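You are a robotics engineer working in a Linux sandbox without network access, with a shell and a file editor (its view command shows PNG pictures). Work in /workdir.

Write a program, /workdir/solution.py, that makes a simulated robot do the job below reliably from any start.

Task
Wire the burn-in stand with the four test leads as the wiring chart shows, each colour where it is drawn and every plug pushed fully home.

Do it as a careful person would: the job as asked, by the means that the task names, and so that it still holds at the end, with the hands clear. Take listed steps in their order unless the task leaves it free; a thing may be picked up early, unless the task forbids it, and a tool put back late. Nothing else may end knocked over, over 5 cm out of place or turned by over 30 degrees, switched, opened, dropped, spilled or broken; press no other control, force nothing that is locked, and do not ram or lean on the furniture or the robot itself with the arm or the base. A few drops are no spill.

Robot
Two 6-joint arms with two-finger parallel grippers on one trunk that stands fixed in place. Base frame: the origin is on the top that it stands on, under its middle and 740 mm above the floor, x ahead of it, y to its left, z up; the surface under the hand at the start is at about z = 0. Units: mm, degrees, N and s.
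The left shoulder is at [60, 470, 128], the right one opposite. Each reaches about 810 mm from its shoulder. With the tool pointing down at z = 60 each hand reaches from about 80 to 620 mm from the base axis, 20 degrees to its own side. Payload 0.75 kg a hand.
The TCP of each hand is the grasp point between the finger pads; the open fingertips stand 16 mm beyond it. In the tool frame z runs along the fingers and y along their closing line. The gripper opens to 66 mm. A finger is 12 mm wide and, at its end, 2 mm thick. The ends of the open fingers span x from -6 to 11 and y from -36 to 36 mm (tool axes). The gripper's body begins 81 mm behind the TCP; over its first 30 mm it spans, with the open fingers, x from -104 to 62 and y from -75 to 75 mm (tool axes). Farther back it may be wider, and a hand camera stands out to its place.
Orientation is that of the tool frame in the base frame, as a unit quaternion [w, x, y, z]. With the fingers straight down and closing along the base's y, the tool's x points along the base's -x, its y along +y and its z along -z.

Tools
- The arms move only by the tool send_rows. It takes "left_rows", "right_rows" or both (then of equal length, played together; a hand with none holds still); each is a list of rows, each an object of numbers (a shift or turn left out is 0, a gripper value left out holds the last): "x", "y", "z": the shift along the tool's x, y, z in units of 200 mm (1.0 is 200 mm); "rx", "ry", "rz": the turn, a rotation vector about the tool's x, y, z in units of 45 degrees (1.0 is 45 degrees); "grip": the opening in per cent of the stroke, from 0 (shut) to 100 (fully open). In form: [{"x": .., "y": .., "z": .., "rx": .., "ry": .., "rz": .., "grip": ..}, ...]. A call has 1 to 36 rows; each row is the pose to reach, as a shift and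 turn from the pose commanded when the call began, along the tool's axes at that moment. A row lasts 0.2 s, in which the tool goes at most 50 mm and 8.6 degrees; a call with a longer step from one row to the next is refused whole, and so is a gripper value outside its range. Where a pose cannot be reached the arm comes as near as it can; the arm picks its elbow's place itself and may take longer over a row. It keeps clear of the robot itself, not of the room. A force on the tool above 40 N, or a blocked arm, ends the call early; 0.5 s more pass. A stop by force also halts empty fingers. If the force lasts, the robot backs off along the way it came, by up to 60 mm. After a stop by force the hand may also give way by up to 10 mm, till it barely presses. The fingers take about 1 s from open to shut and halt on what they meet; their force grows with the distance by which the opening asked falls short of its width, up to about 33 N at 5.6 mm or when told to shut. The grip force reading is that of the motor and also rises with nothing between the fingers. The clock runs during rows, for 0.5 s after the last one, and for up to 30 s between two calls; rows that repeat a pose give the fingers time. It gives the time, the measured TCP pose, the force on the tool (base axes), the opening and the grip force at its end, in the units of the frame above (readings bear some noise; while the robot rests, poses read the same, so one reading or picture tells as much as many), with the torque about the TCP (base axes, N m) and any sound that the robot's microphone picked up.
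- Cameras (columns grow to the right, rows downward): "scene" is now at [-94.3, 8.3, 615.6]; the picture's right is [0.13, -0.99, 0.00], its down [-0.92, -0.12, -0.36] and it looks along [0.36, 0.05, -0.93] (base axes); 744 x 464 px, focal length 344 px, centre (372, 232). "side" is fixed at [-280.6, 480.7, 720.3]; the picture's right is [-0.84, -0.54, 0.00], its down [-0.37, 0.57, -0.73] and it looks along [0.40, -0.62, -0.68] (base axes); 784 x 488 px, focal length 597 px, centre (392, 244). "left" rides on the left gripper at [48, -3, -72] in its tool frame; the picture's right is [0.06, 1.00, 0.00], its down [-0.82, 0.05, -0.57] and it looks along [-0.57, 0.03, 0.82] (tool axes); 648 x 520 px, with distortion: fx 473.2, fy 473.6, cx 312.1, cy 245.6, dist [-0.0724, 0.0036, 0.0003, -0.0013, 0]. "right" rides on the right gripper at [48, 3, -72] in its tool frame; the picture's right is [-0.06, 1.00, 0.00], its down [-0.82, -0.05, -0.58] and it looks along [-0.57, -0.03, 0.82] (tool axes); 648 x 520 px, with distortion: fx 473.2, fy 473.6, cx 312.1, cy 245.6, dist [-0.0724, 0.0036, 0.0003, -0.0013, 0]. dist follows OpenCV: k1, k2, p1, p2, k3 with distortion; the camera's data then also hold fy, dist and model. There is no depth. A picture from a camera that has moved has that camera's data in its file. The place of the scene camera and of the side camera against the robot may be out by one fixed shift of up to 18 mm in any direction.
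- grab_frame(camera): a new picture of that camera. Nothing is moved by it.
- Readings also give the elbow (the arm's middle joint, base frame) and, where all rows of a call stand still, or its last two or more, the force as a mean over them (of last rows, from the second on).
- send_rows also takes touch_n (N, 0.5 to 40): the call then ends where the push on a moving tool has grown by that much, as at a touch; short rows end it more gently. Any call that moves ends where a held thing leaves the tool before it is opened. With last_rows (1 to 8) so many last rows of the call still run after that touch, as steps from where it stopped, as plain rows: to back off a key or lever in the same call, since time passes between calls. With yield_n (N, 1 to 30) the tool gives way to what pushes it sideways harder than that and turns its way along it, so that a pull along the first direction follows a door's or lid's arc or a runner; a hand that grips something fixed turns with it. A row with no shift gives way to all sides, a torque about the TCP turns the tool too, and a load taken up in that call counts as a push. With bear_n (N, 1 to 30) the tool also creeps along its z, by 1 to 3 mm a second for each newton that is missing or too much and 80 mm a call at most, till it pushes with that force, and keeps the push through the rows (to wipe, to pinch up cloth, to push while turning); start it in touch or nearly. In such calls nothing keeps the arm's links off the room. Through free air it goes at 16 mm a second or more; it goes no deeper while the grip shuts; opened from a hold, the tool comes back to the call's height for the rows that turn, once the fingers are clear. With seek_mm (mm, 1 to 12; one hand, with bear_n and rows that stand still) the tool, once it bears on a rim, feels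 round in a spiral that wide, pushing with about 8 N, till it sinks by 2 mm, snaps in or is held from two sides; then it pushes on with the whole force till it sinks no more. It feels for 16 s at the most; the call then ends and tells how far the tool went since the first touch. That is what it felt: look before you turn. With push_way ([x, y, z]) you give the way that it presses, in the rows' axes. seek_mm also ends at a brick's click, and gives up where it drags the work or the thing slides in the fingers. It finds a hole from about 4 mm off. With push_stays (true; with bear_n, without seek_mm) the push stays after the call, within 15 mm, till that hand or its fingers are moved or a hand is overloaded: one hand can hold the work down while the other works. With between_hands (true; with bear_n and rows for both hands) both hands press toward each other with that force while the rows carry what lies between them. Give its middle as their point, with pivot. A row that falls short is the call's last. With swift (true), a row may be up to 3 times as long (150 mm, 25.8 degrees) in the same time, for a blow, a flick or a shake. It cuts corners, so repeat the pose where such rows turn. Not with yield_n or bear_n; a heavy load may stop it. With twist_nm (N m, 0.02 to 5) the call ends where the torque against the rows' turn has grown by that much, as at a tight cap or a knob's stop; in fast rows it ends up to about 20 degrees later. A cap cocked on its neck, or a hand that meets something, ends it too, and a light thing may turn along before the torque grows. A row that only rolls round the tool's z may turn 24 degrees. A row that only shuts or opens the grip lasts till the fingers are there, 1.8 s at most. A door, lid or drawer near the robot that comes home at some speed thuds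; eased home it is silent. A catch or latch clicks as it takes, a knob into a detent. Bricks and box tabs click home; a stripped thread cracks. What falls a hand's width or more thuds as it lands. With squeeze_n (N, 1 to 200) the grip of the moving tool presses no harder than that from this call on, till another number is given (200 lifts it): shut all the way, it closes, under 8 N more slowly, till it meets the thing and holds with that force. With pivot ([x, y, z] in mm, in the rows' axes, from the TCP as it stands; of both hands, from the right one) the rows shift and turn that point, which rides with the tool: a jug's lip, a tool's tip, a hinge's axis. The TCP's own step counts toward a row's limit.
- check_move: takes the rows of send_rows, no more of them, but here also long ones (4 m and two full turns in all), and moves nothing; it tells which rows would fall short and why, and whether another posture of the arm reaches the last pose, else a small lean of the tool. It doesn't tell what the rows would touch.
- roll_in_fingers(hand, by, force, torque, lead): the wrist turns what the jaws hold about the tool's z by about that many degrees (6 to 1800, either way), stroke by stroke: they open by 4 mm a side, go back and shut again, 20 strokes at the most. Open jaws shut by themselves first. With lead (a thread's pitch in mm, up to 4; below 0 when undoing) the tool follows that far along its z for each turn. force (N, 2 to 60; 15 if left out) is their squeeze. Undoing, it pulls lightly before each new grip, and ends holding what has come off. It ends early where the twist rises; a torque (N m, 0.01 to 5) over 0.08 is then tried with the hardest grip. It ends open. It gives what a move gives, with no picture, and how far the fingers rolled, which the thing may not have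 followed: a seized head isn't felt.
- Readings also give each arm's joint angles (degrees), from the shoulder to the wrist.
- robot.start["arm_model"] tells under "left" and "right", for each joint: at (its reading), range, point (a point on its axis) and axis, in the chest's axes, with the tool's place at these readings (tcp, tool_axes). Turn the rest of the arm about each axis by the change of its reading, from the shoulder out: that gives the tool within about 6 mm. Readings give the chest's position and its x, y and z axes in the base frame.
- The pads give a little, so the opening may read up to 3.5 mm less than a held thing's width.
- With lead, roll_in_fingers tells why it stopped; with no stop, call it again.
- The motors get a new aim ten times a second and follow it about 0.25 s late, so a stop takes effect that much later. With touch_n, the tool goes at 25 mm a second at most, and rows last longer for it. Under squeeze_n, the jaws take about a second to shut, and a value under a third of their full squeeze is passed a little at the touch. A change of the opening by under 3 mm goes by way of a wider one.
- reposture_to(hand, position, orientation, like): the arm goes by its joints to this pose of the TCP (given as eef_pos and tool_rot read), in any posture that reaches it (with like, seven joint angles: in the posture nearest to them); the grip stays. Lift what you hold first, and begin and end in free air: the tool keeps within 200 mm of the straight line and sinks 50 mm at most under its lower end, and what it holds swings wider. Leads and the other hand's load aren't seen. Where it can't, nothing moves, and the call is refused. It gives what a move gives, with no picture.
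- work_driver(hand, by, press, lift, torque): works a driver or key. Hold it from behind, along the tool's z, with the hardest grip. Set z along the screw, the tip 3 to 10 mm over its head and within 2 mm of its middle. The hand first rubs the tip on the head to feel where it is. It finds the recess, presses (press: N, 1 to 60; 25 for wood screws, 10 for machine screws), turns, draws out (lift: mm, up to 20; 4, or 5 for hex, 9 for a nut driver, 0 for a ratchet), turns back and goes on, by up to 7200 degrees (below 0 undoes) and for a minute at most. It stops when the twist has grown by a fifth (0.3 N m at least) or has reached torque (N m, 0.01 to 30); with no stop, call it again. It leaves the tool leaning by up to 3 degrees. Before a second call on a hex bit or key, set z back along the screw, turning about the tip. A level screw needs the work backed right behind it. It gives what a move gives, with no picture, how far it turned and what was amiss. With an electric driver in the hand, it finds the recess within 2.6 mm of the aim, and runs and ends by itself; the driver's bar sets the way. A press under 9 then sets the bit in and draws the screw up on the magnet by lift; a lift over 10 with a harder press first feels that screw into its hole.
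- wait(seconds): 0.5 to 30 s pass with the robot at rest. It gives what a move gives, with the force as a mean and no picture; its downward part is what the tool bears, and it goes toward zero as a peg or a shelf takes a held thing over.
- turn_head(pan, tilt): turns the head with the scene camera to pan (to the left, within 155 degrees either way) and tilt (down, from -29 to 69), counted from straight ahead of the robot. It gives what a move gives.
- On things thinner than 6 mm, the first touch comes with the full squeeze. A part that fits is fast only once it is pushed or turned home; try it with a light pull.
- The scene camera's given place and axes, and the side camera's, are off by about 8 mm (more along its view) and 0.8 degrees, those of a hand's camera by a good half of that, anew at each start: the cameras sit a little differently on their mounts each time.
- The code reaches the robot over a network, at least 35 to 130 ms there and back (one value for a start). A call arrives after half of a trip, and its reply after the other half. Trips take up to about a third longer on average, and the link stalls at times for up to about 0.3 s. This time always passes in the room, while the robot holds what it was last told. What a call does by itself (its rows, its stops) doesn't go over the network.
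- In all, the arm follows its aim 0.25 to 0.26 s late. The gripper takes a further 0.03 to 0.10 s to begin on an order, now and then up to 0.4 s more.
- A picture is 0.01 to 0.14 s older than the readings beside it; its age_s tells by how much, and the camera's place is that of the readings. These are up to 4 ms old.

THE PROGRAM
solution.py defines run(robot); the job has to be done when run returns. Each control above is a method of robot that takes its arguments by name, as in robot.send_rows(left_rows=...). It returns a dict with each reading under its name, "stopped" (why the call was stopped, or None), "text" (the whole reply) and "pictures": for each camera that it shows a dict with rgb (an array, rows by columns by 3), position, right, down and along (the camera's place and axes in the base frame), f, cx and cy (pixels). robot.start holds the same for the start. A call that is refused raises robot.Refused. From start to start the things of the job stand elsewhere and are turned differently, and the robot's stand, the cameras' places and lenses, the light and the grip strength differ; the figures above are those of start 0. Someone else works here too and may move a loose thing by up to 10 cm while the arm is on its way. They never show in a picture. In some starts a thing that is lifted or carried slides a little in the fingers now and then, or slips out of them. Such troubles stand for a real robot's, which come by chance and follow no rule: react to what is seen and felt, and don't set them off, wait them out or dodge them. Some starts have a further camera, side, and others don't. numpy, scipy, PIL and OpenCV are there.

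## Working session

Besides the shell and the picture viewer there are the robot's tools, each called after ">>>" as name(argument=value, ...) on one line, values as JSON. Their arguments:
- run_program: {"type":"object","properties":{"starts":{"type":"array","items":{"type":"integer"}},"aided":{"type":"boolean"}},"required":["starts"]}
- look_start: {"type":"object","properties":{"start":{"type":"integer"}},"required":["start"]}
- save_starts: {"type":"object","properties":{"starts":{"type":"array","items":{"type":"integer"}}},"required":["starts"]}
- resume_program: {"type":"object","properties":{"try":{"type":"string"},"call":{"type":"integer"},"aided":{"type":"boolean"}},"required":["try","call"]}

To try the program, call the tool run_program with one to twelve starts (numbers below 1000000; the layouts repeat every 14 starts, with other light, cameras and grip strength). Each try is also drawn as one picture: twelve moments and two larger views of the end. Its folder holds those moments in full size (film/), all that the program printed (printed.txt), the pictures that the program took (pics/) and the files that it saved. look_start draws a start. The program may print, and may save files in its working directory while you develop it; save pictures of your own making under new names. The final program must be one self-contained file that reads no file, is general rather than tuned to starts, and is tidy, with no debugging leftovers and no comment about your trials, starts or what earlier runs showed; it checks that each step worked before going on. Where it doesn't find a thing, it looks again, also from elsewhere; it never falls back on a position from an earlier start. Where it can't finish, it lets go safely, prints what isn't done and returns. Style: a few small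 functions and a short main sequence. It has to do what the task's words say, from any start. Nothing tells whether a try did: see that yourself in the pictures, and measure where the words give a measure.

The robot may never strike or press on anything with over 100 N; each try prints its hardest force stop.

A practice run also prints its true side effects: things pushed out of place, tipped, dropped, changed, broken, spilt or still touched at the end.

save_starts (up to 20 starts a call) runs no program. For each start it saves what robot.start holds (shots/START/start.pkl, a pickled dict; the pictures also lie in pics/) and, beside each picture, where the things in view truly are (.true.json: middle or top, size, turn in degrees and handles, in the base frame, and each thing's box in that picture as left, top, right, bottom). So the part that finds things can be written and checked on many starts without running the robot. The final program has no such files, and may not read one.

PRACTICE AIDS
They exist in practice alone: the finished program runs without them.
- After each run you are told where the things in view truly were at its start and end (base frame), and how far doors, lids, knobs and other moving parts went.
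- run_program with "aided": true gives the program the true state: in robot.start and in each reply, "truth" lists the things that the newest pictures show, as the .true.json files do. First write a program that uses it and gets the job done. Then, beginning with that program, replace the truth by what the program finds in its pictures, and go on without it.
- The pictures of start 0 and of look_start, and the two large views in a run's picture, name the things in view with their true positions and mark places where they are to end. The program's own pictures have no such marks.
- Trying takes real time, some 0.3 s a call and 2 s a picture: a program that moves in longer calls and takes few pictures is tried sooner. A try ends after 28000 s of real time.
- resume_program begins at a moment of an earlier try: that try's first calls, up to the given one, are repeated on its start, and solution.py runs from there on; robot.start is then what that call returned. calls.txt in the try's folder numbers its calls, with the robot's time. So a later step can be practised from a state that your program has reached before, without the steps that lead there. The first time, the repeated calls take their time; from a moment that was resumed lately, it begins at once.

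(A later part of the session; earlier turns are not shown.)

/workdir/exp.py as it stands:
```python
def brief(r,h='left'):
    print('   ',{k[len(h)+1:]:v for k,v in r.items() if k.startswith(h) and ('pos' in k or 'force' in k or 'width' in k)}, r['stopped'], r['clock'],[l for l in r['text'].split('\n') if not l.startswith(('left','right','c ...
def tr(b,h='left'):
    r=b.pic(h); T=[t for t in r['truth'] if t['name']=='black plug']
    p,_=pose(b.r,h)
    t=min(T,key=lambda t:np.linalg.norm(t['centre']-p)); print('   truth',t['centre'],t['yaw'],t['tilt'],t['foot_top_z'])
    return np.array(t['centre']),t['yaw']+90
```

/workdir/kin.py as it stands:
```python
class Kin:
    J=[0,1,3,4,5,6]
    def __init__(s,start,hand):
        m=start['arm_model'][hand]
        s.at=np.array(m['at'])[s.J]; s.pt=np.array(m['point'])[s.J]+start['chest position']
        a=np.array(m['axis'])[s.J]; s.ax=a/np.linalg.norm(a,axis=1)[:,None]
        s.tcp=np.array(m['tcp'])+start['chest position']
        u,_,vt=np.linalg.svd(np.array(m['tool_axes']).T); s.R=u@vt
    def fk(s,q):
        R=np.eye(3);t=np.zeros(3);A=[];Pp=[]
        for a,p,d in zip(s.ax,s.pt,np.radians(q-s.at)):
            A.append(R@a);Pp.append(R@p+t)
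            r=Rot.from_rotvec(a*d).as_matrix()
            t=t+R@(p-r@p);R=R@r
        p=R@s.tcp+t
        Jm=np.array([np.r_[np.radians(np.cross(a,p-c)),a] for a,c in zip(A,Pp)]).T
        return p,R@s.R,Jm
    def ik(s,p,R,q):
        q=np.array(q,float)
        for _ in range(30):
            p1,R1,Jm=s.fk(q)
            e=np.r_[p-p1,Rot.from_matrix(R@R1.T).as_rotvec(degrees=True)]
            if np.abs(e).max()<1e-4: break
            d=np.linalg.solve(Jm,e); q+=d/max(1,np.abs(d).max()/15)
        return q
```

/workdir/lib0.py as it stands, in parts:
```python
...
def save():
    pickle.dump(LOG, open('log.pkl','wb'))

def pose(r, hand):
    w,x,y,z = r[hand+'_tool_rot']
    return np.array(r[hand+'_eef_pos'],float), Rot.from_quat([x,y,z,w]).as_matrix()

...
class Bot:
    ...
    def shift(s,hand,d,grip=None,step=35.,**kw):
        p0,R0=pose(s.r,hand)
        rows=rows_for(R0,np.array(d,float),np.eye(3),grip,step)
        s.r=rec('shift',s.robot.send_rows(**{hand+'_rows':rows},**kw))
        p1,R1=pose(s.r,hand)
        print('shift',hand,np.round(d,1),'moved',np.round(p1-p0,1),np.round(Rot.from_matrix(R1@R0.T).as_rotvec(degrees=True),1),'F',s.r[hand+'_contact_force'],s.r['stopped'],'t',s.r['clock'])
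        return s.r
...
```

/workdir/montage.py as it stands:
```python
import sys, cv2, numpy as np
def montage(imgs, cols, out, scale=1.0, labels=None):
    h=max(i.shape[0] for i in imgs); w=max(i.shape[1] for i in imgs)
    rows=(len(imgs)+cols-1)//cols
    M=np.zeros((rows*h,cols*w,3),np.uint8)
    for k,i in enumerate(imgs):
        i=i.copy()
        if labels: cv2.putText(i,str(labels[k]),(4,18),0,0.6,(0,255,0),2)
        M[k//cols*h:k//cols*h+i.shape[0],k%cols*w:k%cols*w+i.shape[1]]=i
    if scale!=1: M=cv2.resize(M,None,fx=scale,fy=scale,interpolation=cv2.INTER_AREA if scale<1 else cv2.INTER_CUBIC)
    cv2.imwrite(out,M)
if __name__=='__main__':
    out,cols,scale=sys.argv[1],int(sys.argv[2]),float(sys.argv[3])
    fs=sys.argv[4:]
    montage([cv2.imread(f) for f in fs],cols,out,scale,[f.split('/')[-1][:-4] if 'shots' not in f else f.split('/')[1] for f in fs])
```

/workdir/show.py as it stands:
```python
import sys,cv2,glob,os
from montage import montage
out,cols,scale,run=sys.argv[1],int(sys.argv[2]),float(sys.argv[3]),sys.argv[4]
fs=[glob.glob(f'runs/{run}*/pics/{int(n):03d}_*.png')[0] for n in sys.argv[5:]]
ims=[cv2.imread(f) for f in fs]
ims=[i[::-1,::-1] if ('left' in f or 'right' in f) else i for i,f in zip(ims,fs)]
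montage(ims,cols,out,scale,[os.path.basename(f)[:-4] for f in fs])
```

>>> run_program(starts=[0], aided=true)

```text
start 0: the program ran to its end; ended at 17 s after 21 calls; force stops 0; side effects: burn black plug is still touched; picture: runs/006_start0/film.png
truly, at the start (base frame, mm): black test lead middle [-8.0, 187.0, 3.0]; black plug middle [118.0, 217.0, 7.0], turned -92.0 degrees; black plug middle [116.0, 147.0, 7.0], turned -92.0 degrees; red test lead middle [109.0, -100.0, 3.0]; red plug middle [190.0, 2.0, 7.0], turned -54.0 degrees; red plug middle [232.0, -55.0, 7.0], turned -54.0 degrees; blue test lead middle [70.0, -202.0, 3.0]; blue plug middle [188.0, -141.0, 7.0], turned -77.0 degrees; blue plug middle [196.0, -208.0, 7.0], turned -81.0 degrees; yellow test lead middle [99.0, -275.0, 4.0]; yellow plug middle [223.0, -260.0, 7.0], turned -98.0 degrees; yellow plug middle [221.0, -328.0, 7.0], turned -102.0 degrees; wiring chart middle [531.0, -139.0, 133.0], turned -93.0 degrees
truly, at the end (base frame, mm): black test lead middle [90.0, 131.0, 11.0]; black plug middle [120.0, 220.0, 7.0], turned -79.0 degrees; black plug middle [257.0, 149.0, 36.0], turned -87.0 degrees; red test lead middle [109.0, -100.0, 3.0]; red plug middle [190.0, 2.0, 7.0], turned -54.0 degrees; red plug middle [232.0, -55.0, 7.0], turned -54.0 degrees; blue test lead middle [70.0, -202.0, 3.0]; blue plug middle [188.0, -141.0, 7.0], turned -77.0 degrees; blue plug middle [196.0, -208.0, 7.0], turned -81.0 degrees; yellow test lead middle [99.0, -275.0, 4.0]; yellow plug middle [223.0, -260.0, 7.0], turned -98.0 degrees; yellow plug middle [221.0, -328.0, 7.0], turned -102.0 degrees; wiring chart middle [531.0, -139.0, 133.0], turned -93.0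 degrees
go left [200 150 200] err [ 0.1 -0.3 -2.5] [ 0.5  0.2 -0.2] F [2.4, -4.0, 0.0] None t 1.8 []
go left [ 98 139  40] err [ 0.5 -3.4  6.8] [-1.4 -0.7  0.6] F [0.6, 0.6, 1.3] None t 3.8 []
go left [ 98 139  40] err [ 0.  -0.7  0.8] [-0.2 -0.2 -0.3] F [0.0, -0.6, 1.3] None t 4.8 []
   truth [116.0, 147.0, 7.0] -92.0 90 [0.0, 13.0]
shift left [  0   0 -35] moved [ -0.3   0.7 -22. ] [ 0.2  0.  -0.2] F [-0.4, 0.2, 2.9] stopped in row 7 (left hand): the force on the tool changed by as much as was asked; the commanded pose now lies on the row's line, as far along as the tool got t 6.9
   truth [116.0, 147.0, 7.0] -92.0 90 [0.0, 13.0]
shift left [0 0 3] moved [0.1 3.1 0.1] [ 1.2  0.  -0.1] F [-0.2, 0.7, -0.4] None t 8.0
shift left [0 0 0] moved [ 0.3 -0.1  0.2] [-0.3 -0.1  0.4] F [0.1, -2.2, 0.4] None t 9.2
   truth [116.0, 147.0, 7.0] -92.0 90 [0.0, 14.0]
shift left [ 0  0 40] moved [ 0.9  3.1 36.4] [ 0.8  0.  -0.1] F [-0.1, -0.7, -2.3] None t 10.5
   truth [116.0, 150.0, 43.0] -92.0 90 [36.0, 50.0]
go left [225 145  46] err [ 0.  -2.7  6.1] [-1.   0.4  0.3] F [-1.1, 2.7, 0.7] None t 12.2 []
   truth [241.0, 148.0, 39.0] -87.0 89 [32.0, 46.0]
shift left [15.  1. -3.] moved [13.1  1.1 -3.4] [-0.1  0.1 -0. ] F [-1.0, 2.6, 0.2] None t 13.3
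   truth [253.0, 150.0, 35.0] -87.0 89 [28.0, 43.0]
shift left [ 3. -1.  1.] moved [ 1.7 -1.5  0.2] [ 0.  -0.1 -0.1] F [-1.2, 3.4, 1.1] None t 14.4
   truth [255.0, 148.0, 36.0] -87.0 89 [28.0, 43.0]
shift left [1. 1. 0.] moved [1.7 0.7 0. ] [-0.  -0.   0.1] F [-0.1, 1.0, 0.8] None t 15.5
   truth [257.0, 149.0, 36.0] -87.0 89 [28.0, 43.0]
shift left [-1.  0.  0.] moved [ 0.1 -0.2  0. ] [0. 0. 0.] F [-0.1, -1.1, 0.8] None t 16.6
   truth [257.0, 149.0, 36.0] -87.0 89 [28.0, 43.0]
```

```bash
cd /workdir; cut -c1-130 runs/006*/printed.txt; python3 show.py v/a.png 3 1 006 $(ls runs/006*/pics | grep png | grep -v ^000 | cut -c1-3 | sed -n '1p;2p;3p;5p;6p;9p')
```

```text
go left [200 150 200] err [ 0.1 -0.3 -2.5] [ 0.5  0.2 -0.2] F [2.4, -4.0, 0.0] None t 1.8 []
go left [ 98 139  40] err [ 0.5 -3.4  6.8] [-1.4 -0.7  0.6] F [0.6, 0.6, 1.3] None t 3.8 []
go left [ 98 139  40] err [ 0.  -0.7  0.8] [-0.2 -0.2 -0.3] F [0.0, -0.6, 1.3] None t 4.8 []
   truth [116.0, 147.0, 7.0] -92.0 90 [0.0, 13.0]
shift left [  0   0 -35] moved [ -0.3   0.7 -22. ] [ 0.2  0.  -0.2] F [-0.4, 0.2, 2.9] stopped in row 7 (left hand): the force on 
   truth [116.0, 147.0, 7.0] -92.0 90 [0.0, 13.0]
shift left [0 0 3] moved [0.1 3.1 0.1] [ 1.2  0.  -0.1] F [-0.2, 0.7, -0.4] None t 8.0
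shift left [0 0 0] moved [ 0.3 -0.1  0.2] [-0.3 -0.1  0.4] F [0.1, -2.2, 0.4] None t 9.2
   truth [116.0, 147.0, 7.0] -92.0 90 [0.0, 14.0]
shift left [ 0  0 40] moved [ 0.9  3.1 36.4] [ 0.8  0.  -0.1] F [-0.1, -0.7, -2.3] None t 10.5
   truth [116.0, 150.0, 43.0] -92.0 90 [36.0, 50.0]
go left [225 145  46] err [ 0.  -2.7  6.1] [-1.   0.4  0.3] F [-1.1, 2.7, 0.7] None t 12.2 []
   truth [241.0, 148.0, 39.0] -87.0 89 [32.0, 46.0]
shift left [15.  1. -3.] moved [13.1  1.1 -3.4] [-0.1  0.1 -0. ] F [-1.0, 2.6, 0.2] None t 13.3
   truth [253.0, 150.0, 35.0] -87.0 89 [28.0, 43.0]
shift left [ 3. -1.  1.] moved [ 1.7 -1.5  0.2] [ 0.  -0.1 -0.1] F [-1.2, 3.4, 1.1] None t 14.4
   truth [255.0, 148.0, 36.0] -87.0 89 [28.0, 43.0]
shift left [1. 1. 0.] moved [1.7 0.7 0. ] [-0.  -0.   0.1] F [-0.1, 1.0, 0.8] None t 15.5
   truth [257.0, 149.0, 36.0] -87.0 89 [28.0, 43.0]
shift left [-1.  0.  0.] moved [ 0.1 -0.2  0. ] [0. 0. 0.] F [-0.1, -1.1, 0.8] None t 16.6
   truth [257.0, 149.0, 36.0] -87.0 89 [28.0, 43.0]
```

View /workdir/v/a.png

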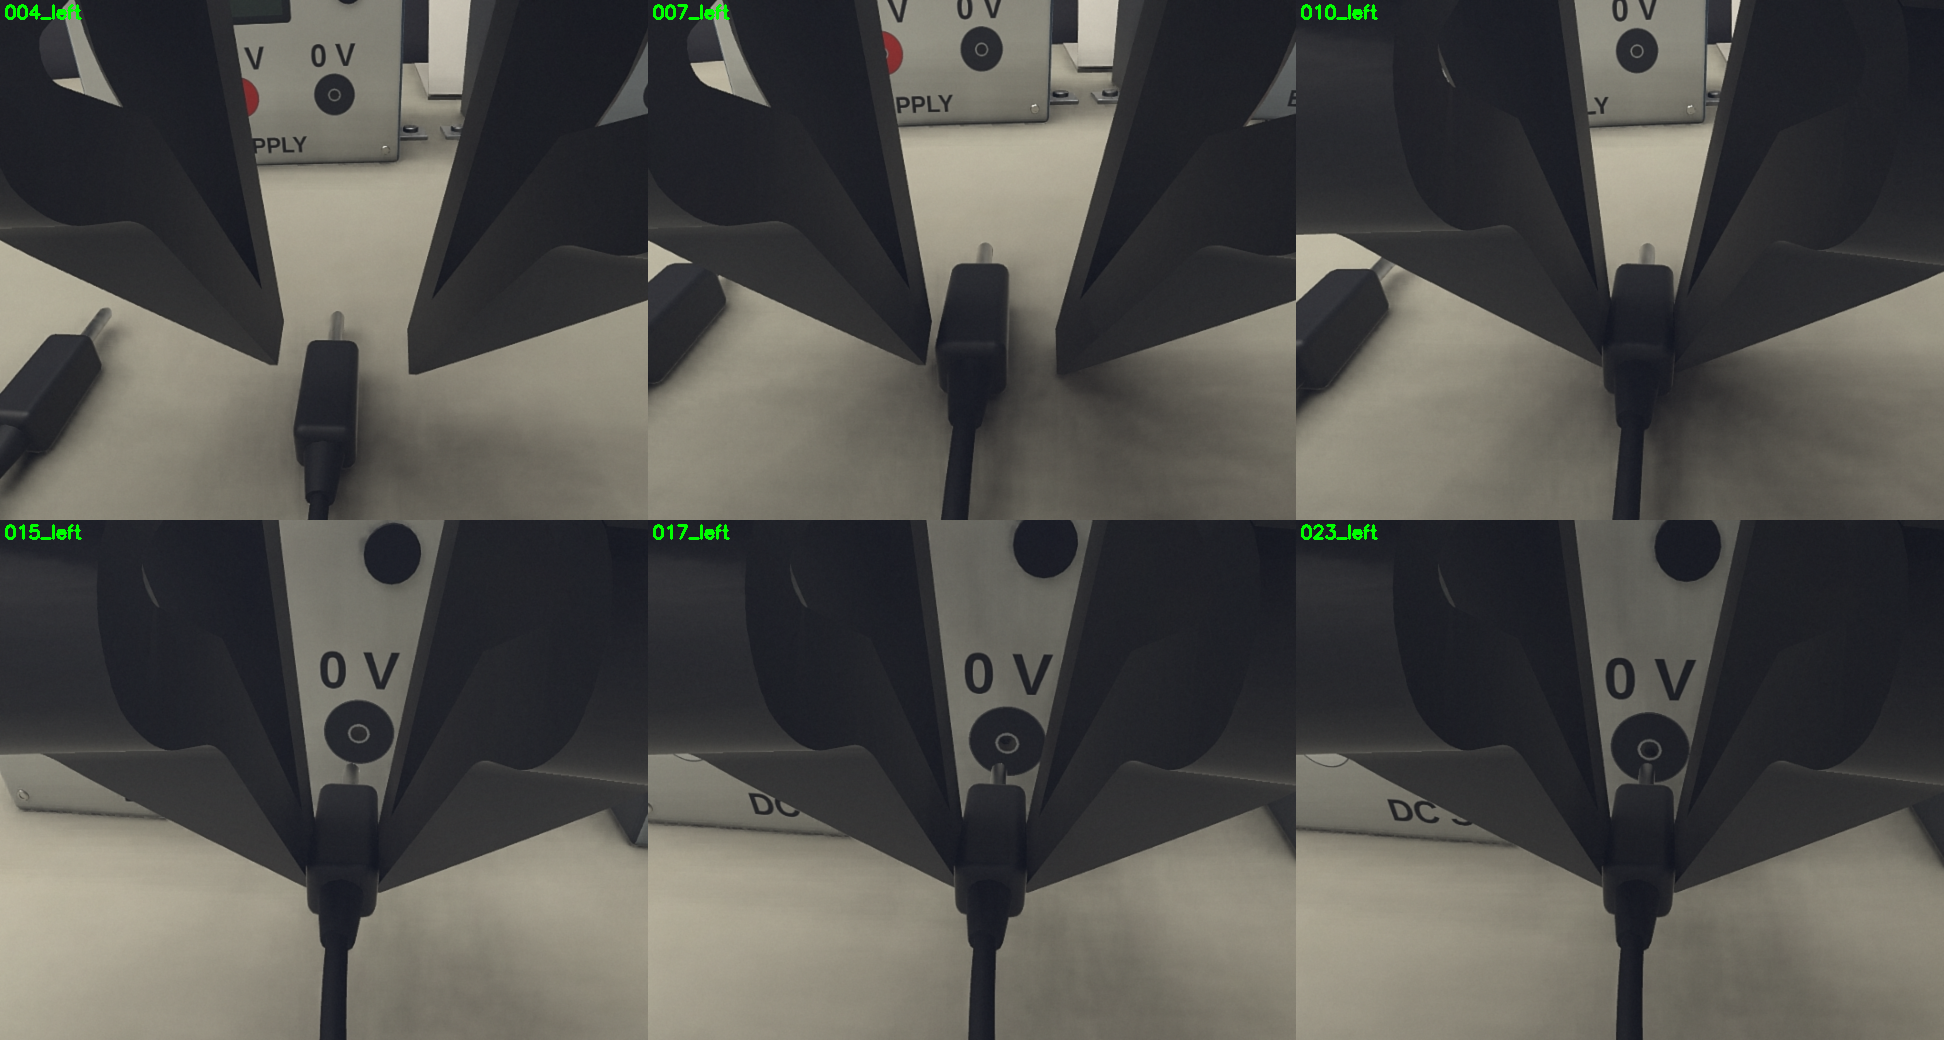

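```bash
cd /workdir; cat lib0.py exp.py > solution.py; cat >> solution.py <<'EOF'
def run(robot):
    b=Bot(robot)
    a=np.array([np.cos(np.radians(8)),np.sin(np.radians(8)),0])
    for i in range(14):
        b.shift('left',3*a)
        if i%2 or i<4: tr(b)
        if b.r['stopped']: break
    brief(b.r)
    save()
EOF
```

```text
(no output)
```

>>> resume_program(try="006_start0", call=20, aided=true)

```text
start 0: the program ran to its end; ended at 32 s after 23 calls; force stops 0; side effects: burn black plug is still touched; picture: runs/007_start0/film.png
truly, at the start (base frame, mm): black test lead middle [-8.0, 187.0, 3.0]; black plug middle [118.0, 217.0, 7.0], turned -92.0 degrees; black plug middle [116.0, 147.0, 7.0], turned -92.0 degrees; red test lead middle [109.0, -100.0, 3.0]; red plug middle [190.0, 2.0, 7.0], turned -54.0 degrees; red plug middle [232.0, -55.0, 7.0], turned -54.0 degrees; blue test lead middle [70.0, -202.0, 3.0]; blue plug middle [188.0, -141.0, 7.0], turned -77.0 degrees; blue plug middle [196.0, -208.0, 7.0], turned -81.0 degrees; yellow test lead middle [99.0, -275.0, 4.0]; yellow plug middle [223.0, -260.0, 7.0], turned -98.0 degrees; yellow plug middle [221.0, -328.0, 7.0], turned -102.0 degrees; wiring chart middle [531.0, -139.0, 133.0], turned -93.0 degrees
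truly, at the end (base frame, mm): black test lead middle [95.0, 125.0, 10.0]; black plug middle [121.0, 221.0, 7.0], turned -74.0 degrees; black plug middle [261.0, 145.0, 32.0], turned -88.0 degrees; red test lead middle [109.0, -100.0, 3.0]; red plug middle [190.0, 2.0, 7.0], turned -54.0 degrees; red plug middle [232.0, -55.0, 7.0], turned -54.0 degrees; blue test lead middle [70.0, -202.0, 3.0]; blue plug middle [188.0, -141.0, 7.0], turned -77.0 degrees; blue plug middle [196.0, -208.0, 7.0], turned -81.0 degrees; yellow test lead middle [99.0, -275.0, 4.0]; yellow plug middle [223.0, -260.0, 7.0], turned -98.0 degrees; yellow plug middle [221.0, -328.0, 7.0], turned -102.0 degrees; wiring chart middle [531.0, -139.0, 133.0], turned -93.0 degrees
shift left [3.  0.4 0. ] moved [ 1.8  1.2 -0.1] [ 0.   0.  -0.1] F [-1.6, 0.7, 0.2] None t 17.6
   truth [259.0, 149.0, 36.0] -87.0 89 [28.0, 43.0]
shift left [3.  0.4 0. ] moved [ 2.4  0.7 -0.2] [ 0.   0.1 -0.1] F [-3.2, 2.2, 0.4] None t 18.8
   truth [261.0, 150.0, 36.0] -87.0 89 [28.0, 43.0]
shift left [3.  0.4 0. ] moved [ 0.1 -0.4 -0.4] [ 0.2  0.  -0.3] F [-4.0, 4.1, 0.5] None t 19.9
   truth [261.0, 150.0, 35.0] -87.0 89 [28.0, 43.0]
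shift left [3.  0.4 0. ] moved [ 0.1 -0.1  0. ] [ 0.   0.1 -0.2] F [-5.0, 3.3, 1.7] None t 21.0
   truth [261.0, 149.0, 35.0] -87.0 89 [28.0, 43.0]
shift left [3.  0.4 0. ] moved [ 0.1 -0.2  0.3] [-0.1  0.2 -0. ] F [-7.4, 4.0, 1.9] None t 22.1
shift left [3.  0.4 0. ] moved [ 0.1 -0.2 -0.1] [ 0.   0.  -0.1] F [-8.9, 4.4, 4.0] None t 23.1
   truth [261.0, 149.0, 35.0] -87.0 88 [27.0, 43.0]
shift left [3.  0.4 0. ] moved [ 0.  -0.2  0. ] [-0.1  0.2 -0. ] F [-11.2, 6.1, 2.4] None t 24.2
shift left [3.  0.4 0. ] moved [ 0.1 -0.6 -0.8] [ 0.1  0.1 -0.4] F [-10.7, 5.0, 3.6] None t 25.2
   truth [261.0, 148.0, 34.0] -88.0 88 [27.0, 42.0]
shift left [3.  0.4 0. ] moved [ 0.  -0.6 -0.6] [ 0.   0.2 -0.1] F [-12.8, 5.3, 3.1] None t 26.3
shift left [3.  0.4 0. ] moved [ 0.1 -0.4 -0.4] [-0.1  0.1 -0. ] F [-14.6, 4.8, 2.6] None t 27.3
   truth [261.0, 147.0, 33.0] -88.0 88 [25.0, 41.0]
shift left [3.  0.4 0. ] moved [ 0.1 -0.4 -0.3] [ 0.1  0.1 -0.2] F [-16.6, 5.9, 3.8] None t 28.4
shift left [3.  0.4 0. ] moved [ 0.2 -0.9 -0.9] [ 0.   0.2 -0.2] F [-18.0, 6.5, 3.5] None t 29.4
   truth [261.0, 146.0, 32.0] -88.0 87 [24.0, 40.0]
shift left [3.  0.4 0. ] moved [ 0.1 -0.3  0. ] [-0.   0.1  0.1] F [-19.5, 8.3, 4.2] None t 30.5
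shift left [3.  0.4 0. ] moved [ 0.1 -0.1  0. ] [ 0.   0.2 -0.1] F [-21.8, 10.2, 5.1] None t 31.5
   truth [261.0, 145.0, 32.0] -88.0 87 [24.0, 40.0]
    {'eef_pos': [247.1, 139.6, 45.6], 'contact_force': [-21.8, 10.2, 5.1], 'gripper_width': 11.9, 'grip_force': 32.6} None 31.5 []
```

```bash
cd /workdir; python3 show.py v/a.png 3 1 007 $(ls runs/007*/pics | grep png | grep -v ^000 | cut -c1-3 | tail -9| sed -n '1p;2p;3p;4p;6p;9p')
```

```text
(no output)
```

View /workdir/v/a.png

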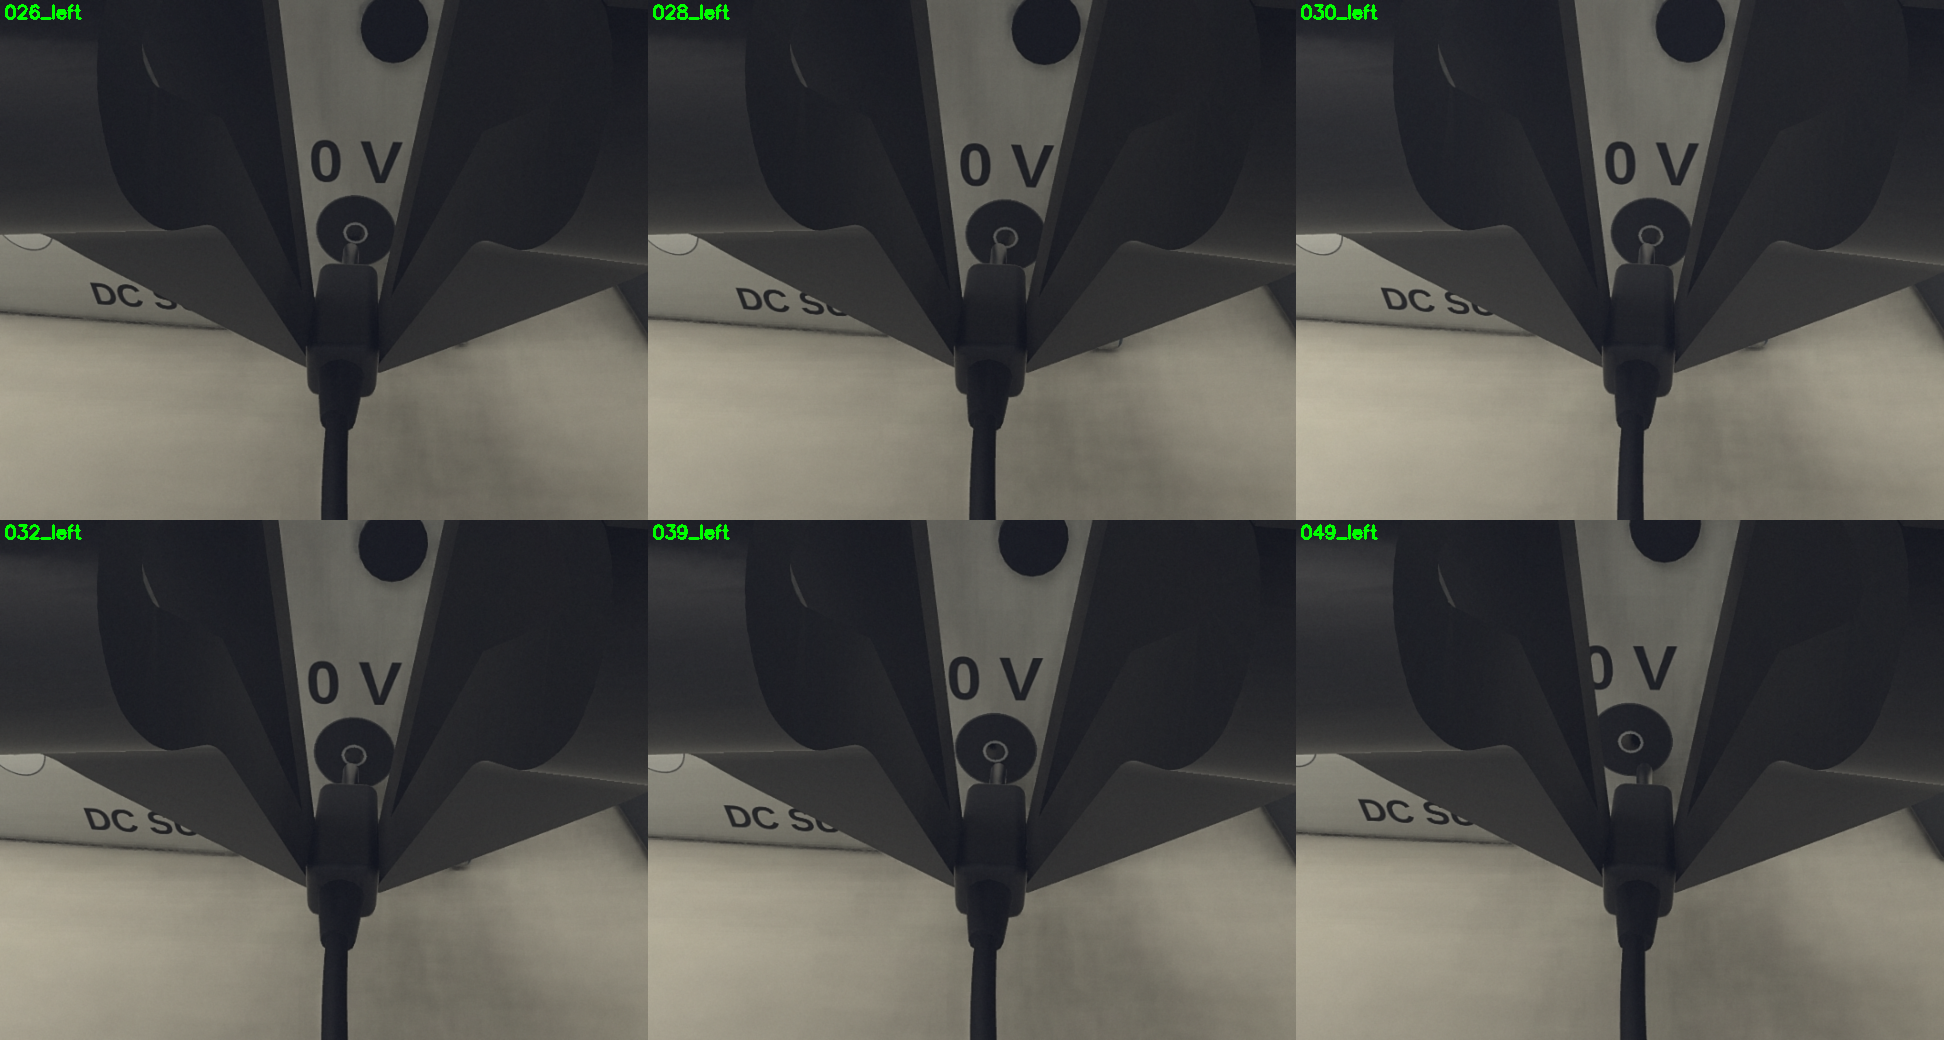

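```bash
cd /workdir; cat lib0.py exp.py > solution.py; cat >> solution.py <<'EOF'
def run(robot):
    b=Bot(robot)
    a=np.array([np.cos(np.radians(8)),np.sin(np.radians(8)),0])
    b.shift('left',[-4,0,8])
    for i in range(4):
        c,yaw=tr(b)
        b.shift('left',np.array([257,148.5,39.5])-c)
    for i in range(16):
        b.shift('left',3*a)
        if i%2 or i<4: tr(b)
        if b.r['stopped']: break
    brief(b.r)
    save()
EOF
```

```text
(no output)
```

>>> resume_program(try="006_start0", call=20, aided=true)

```text
start 0: the program ran to its end; ended at 39 s after 35 calls; force stops 0; side effects: burn black plug is still touched; picture: runs/008_start0/film.png
truly, at the start (base frame, mm): black test lead middle [-8.0, 187.0, 3.0]; black plug middle [118.0, 217.0, 7.0], turned -92.0 degrees; black plug middle [116.0, 147.0, 7.0], turned -92.0 degrees; red test lead middle [109.0, -100.0, 3.0]; red plug middle [190.0, 2.0, 7.0], turned -54.0 degrees; red plug middle [232.0, -55.0, 7.0], turned -54.0 degrees; blue test lead middle [70.0, -202.0, 3.0]; blue plug middle [188.0, -141.0, 7.0], turned -77.0 degrees; blue plug middle [196.0, -208.0, 7.0], turned -81.0 degrees; yellow test lead middle [99.0, -275.0, 4.0]; yellow plug middle [223.0, -260.0, 7.0], turned -98.0 degrees; yellow plug middle [221.0, -328.0, 7.0], turned -102.0 degrees; wiring chart middle [531.0, -139.0, 133.0], turned -93.0 degrees
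truly, at the end (base frame, mm): black test lead middle [107.0, 123.0, 12.0]; black plug middle [121.0, 222.0, 7.0], turned -70.0 degrees; black plug middle [274.0, 149.0, 39.0], turned -88.0 degrees; red test lead middle [109.0, -100.0, 3.0]; red plug middle [190.0, 2.0, 7.0], turned -54.0 degrees; red plug middle [232.0, -55.0, 7.0], turned -54.0 degrees; blue test lead middle [70.0, -202.0, 3.0]; blue plug middle [188.0, -141.0, 7.0], turned -77.0 degrees; blue plug middle [196.0, -208.0, 7.0], turned -81.0 degrees; yellow test lead middle [99.0, -275.0, 4.0]; yellow plug middle [223.0, -260.0, 7.0], turned -98.0 degrees; yellow plug middle [221.0, -328.0, 7.0], turned -102.0 degrees; wiring chart middle [531.0, -139.0, 133.0], turned -93.0 degrees
 1.5, -2.0] None t 19.9
   truth [257.0, 148.0, 41.0] -87.0 89 [34.0, 49.0]
shift left [ 0.   0.5 -1.5] moved [ 0.1 -0.5  0.1] [-0.1 -0.1 -0. ] F [0.3, -2.0, -0.2] None t 20.9
   truth [258.0, 147.0, 41.0] -87.0 89 [34.0, 49.0]
shift left [-1.   1.5 -1.5] moved [-0.3  0.3 -0.6] [-0.1 -0.   0.1] F [0.9, -2.9, -1.1] None t 22.1
shift left [3.  0.4 0. ] moved [ 1.5  0.6 -0.3] [-0.2  0.1  0.2] F [0.8, -2.3, -0.3] None t 23.1
   truth [259.0, 148.0, 40.0] -87.0 89 [33.0, 48.0]
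shift left [3.  0.4 0. ] moved [2.  1.  0.1] [0. 0. 0.] F [0.3, -1.2, -0.4] None t 24.2
   truth [261.0, 149.0, 40.0] -87.0 89 [33.0, 48.0]
shift left [3.  0.4 0. ] moved [ 0.8  0.4 -0.1] [ 0.2  0.  -0.4] F [-1.0, -2.0, -1.4] None t 25.3
   truth [262.0, 149.0, 40.0] -87.0 89 [33.0, 48.0]
shift left [3.  0.4 0. ] moved [ 0.3  0.1 -0.1] [ 0.1  0.1 -0.3] F [-2.9, 0.5, -1.5] None t 26.4
   truth [262.0, 149.0, 40.0] -87.0 88 [33.0, 48.0]
shift left [3.  0.4 0. ] moved [ 0.3 -0.2 -0.1] [-0.1  0.1 -0. ] F [-3.7, -0.4, -1.7] None t 27.5
shift left [3.  0.4 0. ] moved [ 0.4  0.  -0.1] [-0.1  0.2 -0.3] F [-4.9, 1.4, -2.2] None t 28.5
   truth [262.0, 149.0, 40.0] -88.0 88 [32.0, 48.0]
shift left [3.  0.4 0. ] moved [ 0.5 -0.3  0.2] [ 0.   0.1 -0.1] F [-6.8, 2.1, -2.3] None t 29.6
shift left [3.  0.4 0. ] moved [ 2.7  0.5 -0.6] [-0.   0.1 -0.5] F [-6.1, 1.5, -5.5] None t 30.6
   truth [266.0, 149.0, 39.0] -88.0 88 [31.0, 47.0]
shift left [3.  0.4 0. ] moved [ 1.6 -0.1  0. ] [0. 0. 0.] F [-5.4, 2.9, -5.5] None t 31.7
shift left [3.  0.4 0. ] moved [ 1.8  0.2 -0.2] [ 0.   0.1 -0.2] F [-6.7, 1.1, -5.5] None t 32.7
   truth [269.0, 149.0, 39.0] -88.0 88 [31.0, 47.0]
shift left [3.  0.4 0. ] moved [3.1 0.3 0.2] [-0.2 -0.  -0.2] F [-6.2, 0.0, -4.4] None t 33.9
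shift left [3.  0.4 0. ] moved [ 0.2 -0.1 -0.3] [0. 0. 0.] F [-11.1, 4.6, -0.7] None t 34.9
   truth [272.0, 149.0, 39.0] -89.0 87 [31.0, 47.0]
shift left [3.  0.4 0. ] moved [ 0.5 -0.2  0. ] [-0.1  0.2  0.2] F [-14.2, 6.7, 1.4] None t 36.0
shift left [3.  0.4 0. ] moved [0.8 0.  0.2] [-0.  -0.   0.1] F [-15.6, 8.0, 4.8] None t 37.0
   truth [273.0, 149.0, 39.0] -88.0 87 [31.0, 47.0]
shift left [3.  0.4 0. ] moved [0.5 0.1 0.1] [ 0.   0.1 -0.2] F [-18.1, 8.4, 4.9] None t 38.1
shift left [3.  0.4 0. ] moved [ 0.4 -0.2  0. ] [0.1 0.3 0. ] F [-18.5, 9.4, 3.3] None t 39.1
   truth [274.0, 149.0, 39.0] -88.0 87 [31.0, 48.0]
    {'eef_pos': [259.7, 143.4, 53.1], 'contact_force': [-18.5, 9.4, 3.3], 'gripper_width': 11.9, 'grip_force': 32.4} None 39.1 []
```

```bash
cd /workdir; python3 show.py v/a.png 3 1 008 $(ls runs/008*/pics | grep png | grep -v ^000 | cut -c1-3 | tail -10| sed -n '1p;2p;3p;4p;6p;10p')
```

```text
(no output)
```

View /workdir/v/a.png

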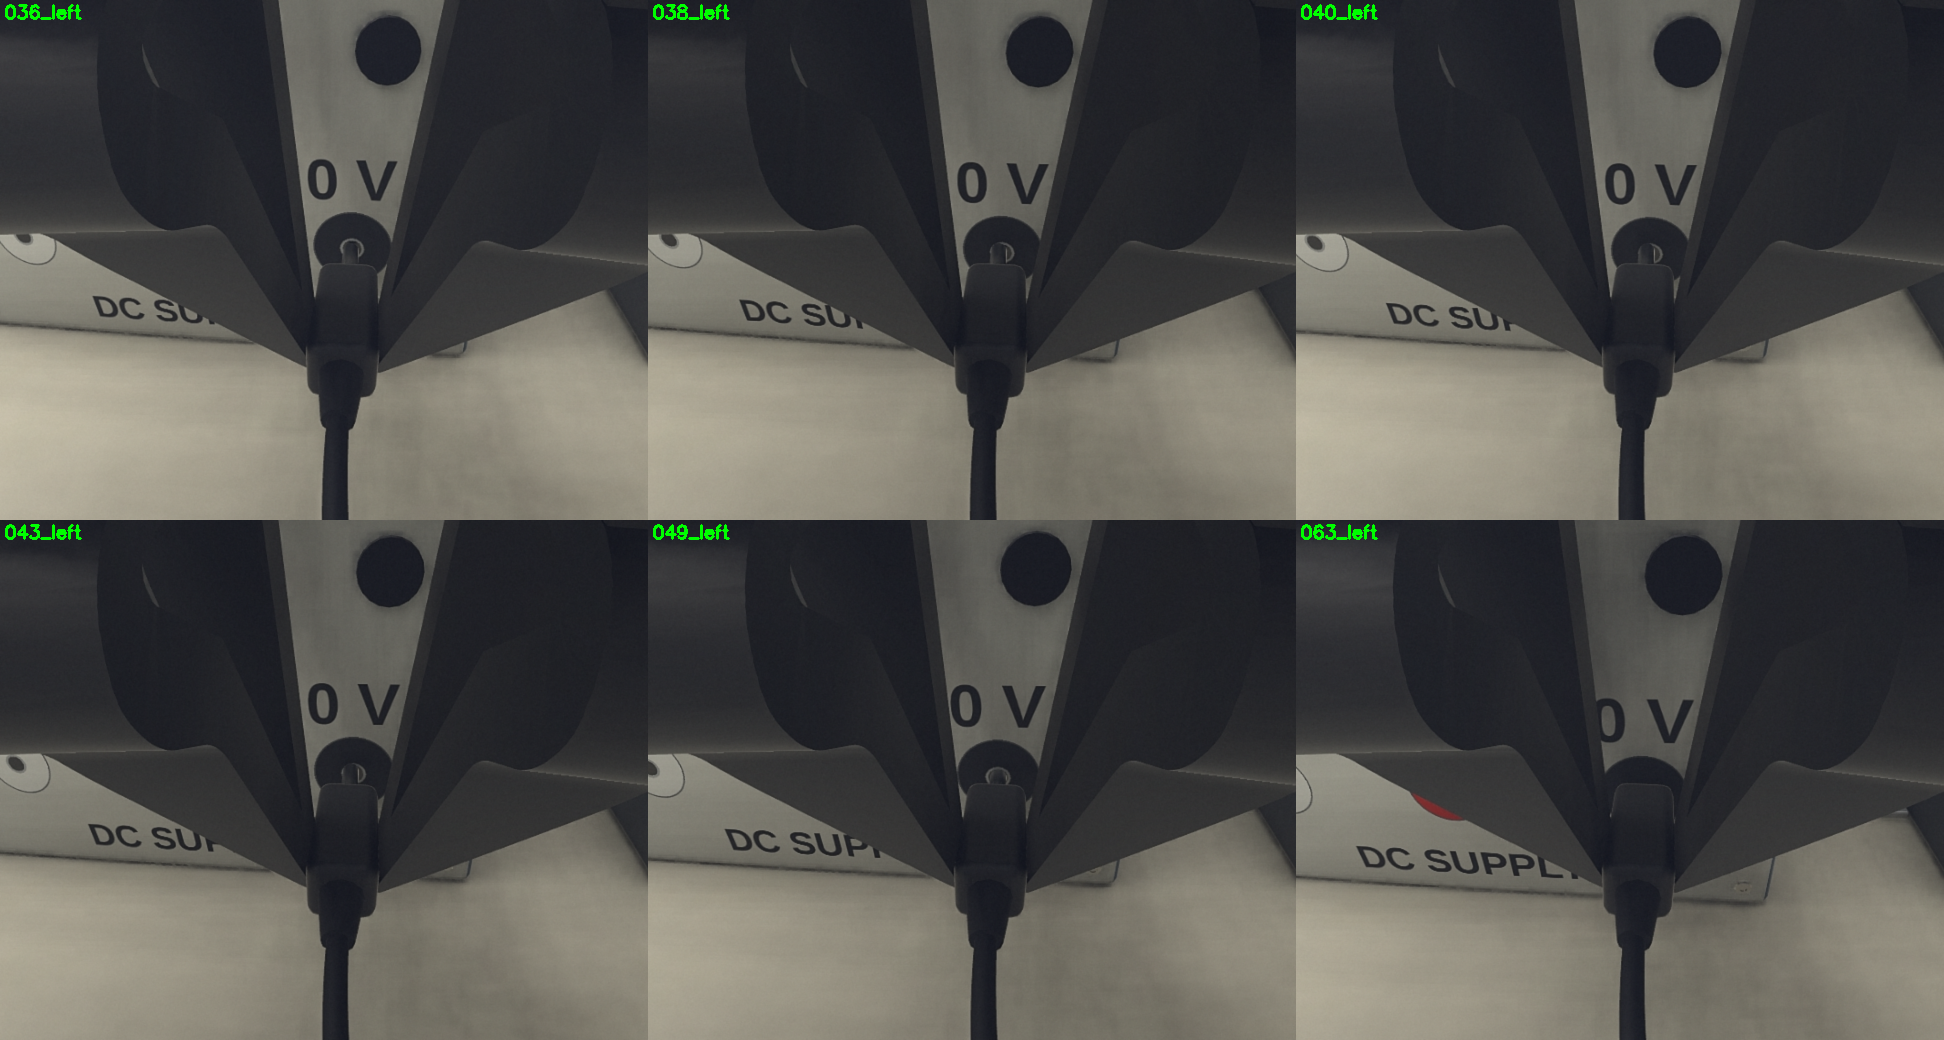

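```bash
cd /workdir; python3 -c "
import pickle,numpy as np
exec(open('lib0.py').read()); exec(open('kin.py').read())
np.set_printoptions(precision=2,suppress=True,linewidth=170,formatter={'float':lambda x:'%6.2f'%x})
st=pickle.load(open('shots/0/start.pkl','rb'))
k=Kin(st,'left')
for run in ('007','008'):
  L=pickle.load(open(f'runs/{run}_start0/log.pkl','rb'))
  S=[r for t,r in L if t=='shift']
  if run=='008': S=S[5:]
  a=np.array([np.cos(np.radians(8)),np.sin(np.radians(8)),0])
  p0,R0=pose(S[0],'left'); X=[];Y=[]
  for i,r in enumerate(S):
    p,R=pose(r,'left'); q=k.ik(p,R,np.array(r['left_joint angles'])[k.J]); qc=k.ik(p0+3*i*a,R0,q)
    J=k.fk(q)[2]
    tau=-(np.degrees(J[:3].T@r['left_contact_force'])/1000+J[3:].T@r['left_torque'])
    print(qc-q,tau); X.append(qc-q);Y.append(tau)
  X=np.array(X);Y=np.array(Y)
  print([np.polyfit(X[:,j],Y[:,j],1)[0].round(3) for j in range(6)])
D=pickle.load(open('runs/005_start0/D.pkl','rb'))
for y in (280,0):
  X=[];Y=[]
  for h,yy,qc,q,qr,F,T in D:
    if h=='left' and yy==y:
      J=k.fk(q)[2]; X.append(qc-q);Y.append(-(np.degrees(J[:3].T@F)/1000+J[3:].T@T))
  X=np.array(X);Y=np.array(Y)
  print(np.array([np.polyfit(X[:,j],Y[:,j],1)[0] for j in range(6)]),np.array([np.corrcoef(X[:,j],Y[:,j])[0,1] for j in range(6)]),Y.min(0),Y.max(0))
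"
```

```text
[  0.00   0.00   0.00   0.00   0.00   0.00] [ -0.32  -0.08  -0.43  -0.28  -0.23  -0.05]
[ -0.01   0.06  -0.10  -0.13   0.06   0.16] [ -0.60  -0.17  -1.10  -0.45  -0.55  -0.00]
[ -0.51   0.01  -0.13  -0.10  -0.10   0.02] [ -0.52  -0.29  -1.82  -0.54  -0.92   0.00]
[ -0.90   0.11  -0.24  -0.27  -0.20  -0.01] [ -0.95   0.17  -1.37  -0.62  -0.82  -0.03]
[ -1.24   0.27  -0.33  -0.59  -0.26  -0.13] [ -1.57   0.12  -1.86  -0.98  -1.01  -0.06]
[ -1.71   0.34  -0.45  -0.57  -0.36  -0.48] [ -1.94   0.78  -1.67  -1.08  -1.18  -0.09]
[ -2.05   0.48  -0.58  -0.89  -0.38  -0.61] [ -2.35   0.02  -2.94  -1.52  -1.54  -0.12]
[ -2.47   0.45  -0.69  -0.97  -0.32  -0.54] [ -2.44   0.52  -2.23  -1.38  -1.32  -0.07]
[ -2.85   0.41  -0.72  -1.24  -0.38  -0.64] [ -3.07   0.30  -2.68  -1.72  -1.38  -0.09]
[ -3.24   0.48  -0.88  -1.38  -0.33  -0.96] [ -3.74   0.06  -2.90  -2.02  -1.35  -0.10]
[ -3.66   0.46  -0.89  -1.50  -0.53  -1.04] [ -4.19   0.38  -3.20  -2.27  -1.58  -0.12]
[ -4.02   0.36  -0.89  -1.75  -0.54  -1.03] [ -4.51   0.13  -3.72  -2.47  -1.80  -0.15]
[ -4.43   0.43  -0.96  -1.89  -0.71  -1.43] [ -4.65   0.26  -4.30  -2.66  -2.15  -0.18]
[ -4.75   0.55  -1.07  -2.19  -0.82  -1.42] [ -4.99   0.34  -5.05  -2.98  -2.64  -0.23]
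[np.float64(1.017), np.float64(0.888), np.float64(3.292), np.float64(1.229), np.float64(2.438), np.float64(0.115)]
[  0.00   0.00   0.00   0.00   0.00   0.00] [ -0.09  -0.00   0.72   0.05   0.38  -0.04]
[ -0.12   0.15  -0.19   0.01  -0.00  -0.13] [ -0.06  -0.13   0.26  -0.03   0.16  -0.03]
[ -0.45   0.23  -0.33   0.01  -0.10   0.02] [ -0.68  -0.48   0.12  -0.26   0.32   0.01]
[ -0.81   0.35  -0.50  -0.12  -0.12   0.08] [ -0.86  -0.73  -0.97  -0.55  -0.18   0.03]
[ -1.17   0.45  -0.64  -0.25  -0.11  -0.21] [ -1.26  -0.79  -0.84  -0.67  -0.06   0.02]
[ -1.43   0.61  -0.81  -0.55  -0.03  -0.06] [ -1.32  -1.11  -1.71  -0.86  -0.42   0.01]
[ -1.78   0.68  -0.83  -0.71  -0.18  -0.16] [ -1.82  -1.33  -2.29  -1.21  -0.63   0.03]
[ -1.72   0.75  -1.05  -0.79   0.16   0.33] [ -1.73  -2.42  -2.81  -1.37  -0.43   0.03]
[ -1.95   0.76  -1.07  -0.79   0.08   0.11] [ -1.25  -2.47  -3.17  -1.22  -0.66   0.04]
[ -2.06   0.81  -1.15  -0.95   0.10   0.33] [ -2.03  -2.46  -2.82  -1.42  -0.40   0.08]
[ -1.99   0.95  -1.31  -0.95   0.38   0.46] [ -2.08  -1.92  -2.07  -1.25  -0.16   0.07]
[ -2.43   1.02  -1.48  -0.91   0.31  -0.00] [ -2.73  -0.95  -3.24  -1.62  -1.18   0.03]
[ -2.71   1.06  -1.48  -1.21   0.12  -0.29] [ -3.25  -0.33  -3.74  -1.95  -1.65  -0.06]
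[ -3.05   1.16  -1.58  -1.21  -0.03  -0.72] [ -3.41   0.78  -3.50  -1.85  -2.02  -0.06]
[ -3.36   1.31  -1.75  -1.34  -0.09  -0.71] [ -4.10   0.75  -3.92  -2.23  -2.15  -0.11]
[ -3.66   1.33  -1.71  -1.65  -0.38  -0.75] [ -4.01   0.05  -4.75  -2.39  -2.39  -0.13]
[np.float64(1.132), np.float64(0.254), np.float64(2.841), np.float64(1.404), np.float64(1.113), np.float64(0.149)]
[ -0.04   0.18   1.49   0.07   0.23  -0.01] [ -0.08   0.24   0.76   0.15   0.17  -0.18] [ -0.21  -0.71  -1.19  -0.21  -0.67  -0.04] [  0.26   0.43   1.15   0.21   0.69   0.04]
[ -0.13   0.31   0.96   0.16   0.29   0.03] [ -0.05   0.47   0.55   0.33   0.13   0.26] [ -1.04  -1.42  -1.57  -0.23  -0.96  -0.04] [  0.81   0.88   1.16   0.14   1.05   0.04]
```

```bash
cd /workdir; cat lib0.py exp.py > solution.py; cat >> solution.py <<'EOF'
def run(robot):
    b=Bot(robot)
    a=np.array([np.cos(np.radians(8)),np.sin(np.radians(8)),0])
    p,R=pose(b.r,'left'); way=(R.T@a).tolist()
    for f in (10,15,20,25,30):
        b.r=robot.send_rows(left_rows=[{}]*12,bear_n=f,push_way=way,yield_n=2); brief(b.r); print(b.r['left_tool_rot'])
        tr(b)
    save()
EOF
```

```text
(no output)
```

>>> resume_program(try="008_start0", call=27, aided=true)

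```text
start 0: the program ran to its end; ended at 35 s after 10 calls; force stops 0; side effects: burn black plug is still touched; picture: runs/009_start0/film.png
truly, at the start (base frame, mm): black test lead middle [-8.0, 187.0, 3.0]; black plug middle [118.0, 217.0, 7.0], turned -92.0 degrees; black plug middle [116.0, 147.0, 7.0], turned -92.0 degrees; red test lead middle [109.0, -100.0, 3.0]; red plug middle [190.0, 2.0, 7.0], turned -54.0 degrees; red plug middle [232.0, -55.0, 7.0], turned -54.0 degrees; blue test lead middle [70.0, -202.0, 3.0]; blue plug middle [188.0, -141.0, 7.0], turned -77.0 degrees; blue plug middle [196.0, -208.0, 7.0], turned -81.0 degrees; yellow test lead middle [99.0, -275.0, 4.0]; yellow plug middle [223.0, -260.0, 7.0], turned -98.0 degrees; yellow plug middle [221.0, -328.0, 7.0], turned -102.0 degrees; wiring chart middle [531.0, -139.0, 133.0], turned -93.0 degrees
truly, at the end (base frame, mm): black test lead middle [119.0, 116.0, 12.0]; black plug middle [122.0, 230.0, 7.0], turned -49.0 degrees; black plug middle [279.0, 150.0, 39.0], turned -90.0 degrees; red test lead middle [109.0, -100.0, 3.0]; red plug middle [190.0, 2.0, 7.0], turned -54.0 degrees; red plug middle [232.0, -55.0, 7.0], turned -54.0 degrees; blue test lead middle [70.0, -202.0, 3.0]; blue plug middle [188.0, -141.0, 7.0], turned -77.0 degrees; blue plug middle [196.0, -208.0, 7.0], turned -81.0 degrees; yellow test lead middle [99.0, -275.0, 4.0]; yellow plug middle [223.0, -260.0, 7.0], turned -98.0 degrees; yellow plug middle [221.0, -328.0, 7.0], turned -102.0 degrees; wiring chart middle [531.0, -139.0, 133.0], turned -93.0 degrees
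    {'eef_pos': [255.8, 143.3, 53.0], 'contact_force': [-7.8, 3.8, -3.4], 'mean force': [-5.92, 2.09, -2.61], 'gripper_width': 11.9, 'grip_force': 33.3} None 24.1 []
[0.176, -0.06, 0.982, 0.007]
   truth [271.0, 149.0, 39.0] -88.0 87 [31.0, 47.0]
    {'eef_pos': [258.9, 143.6, 53.2], 'contact_force': [-15.3, 1.3, 3.4], 'mean force': [-13.61, 4.06, 2.47], 'gripper_width': 11.9, 'grip_force': 33.1} None 27.2 []
[0.171, -0.055, 0.984, 0.008]
   truth [273.0, 149.0, 39.0] -88.0 87 [31.0, 48.0]
    {'eef_pos': [263.3, 144.5, 53.2], 'contact_force': [-18.1, 0.0, -0.9], 'mean force': [-18.56, 2.39, 2.47], 'gripper_width': 11.9, 'grip_force': 33.0} None 30.3 ['heard: snap']
[0.167, -0.038, 0.985, 0.007]
   truth [277.0, 150.0, 39.0] -90.0 87 [31.0, 48.0]
    {'eef_pos': [265.2, 144.8, 53.2], 'contact_force': [-26.5, 1.9, 2.6], 'mean force': [-24.95, 3.1, 0.7], 'gripper_width': 11.9, 'grip_force': 33.2} None 33.4 []
[0.161, -0.037, 0.986, 0.005]
   truth [279.0, 150.0, 39.0] -90.0 87 [31.0, 48.0]
    {'eef_pos': [265.4, 144.2, 52.8], 'contact_force': [0.8, -2.7, -2.0], 'mean force': [-28.38, 1.43, 3.09], 'gripper_width': 11.9, 'grip_force': 33.0} stopped in row 5 (left hand): the arm was blocked; the commanded pose is now the measured one 35.0 ['stops so far: 1']
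[0.159, -0.035, 0.987, 0.003]
   truth [279.0, 150.0, 39.0] -90.0 88 [31.0, 47.0]
```

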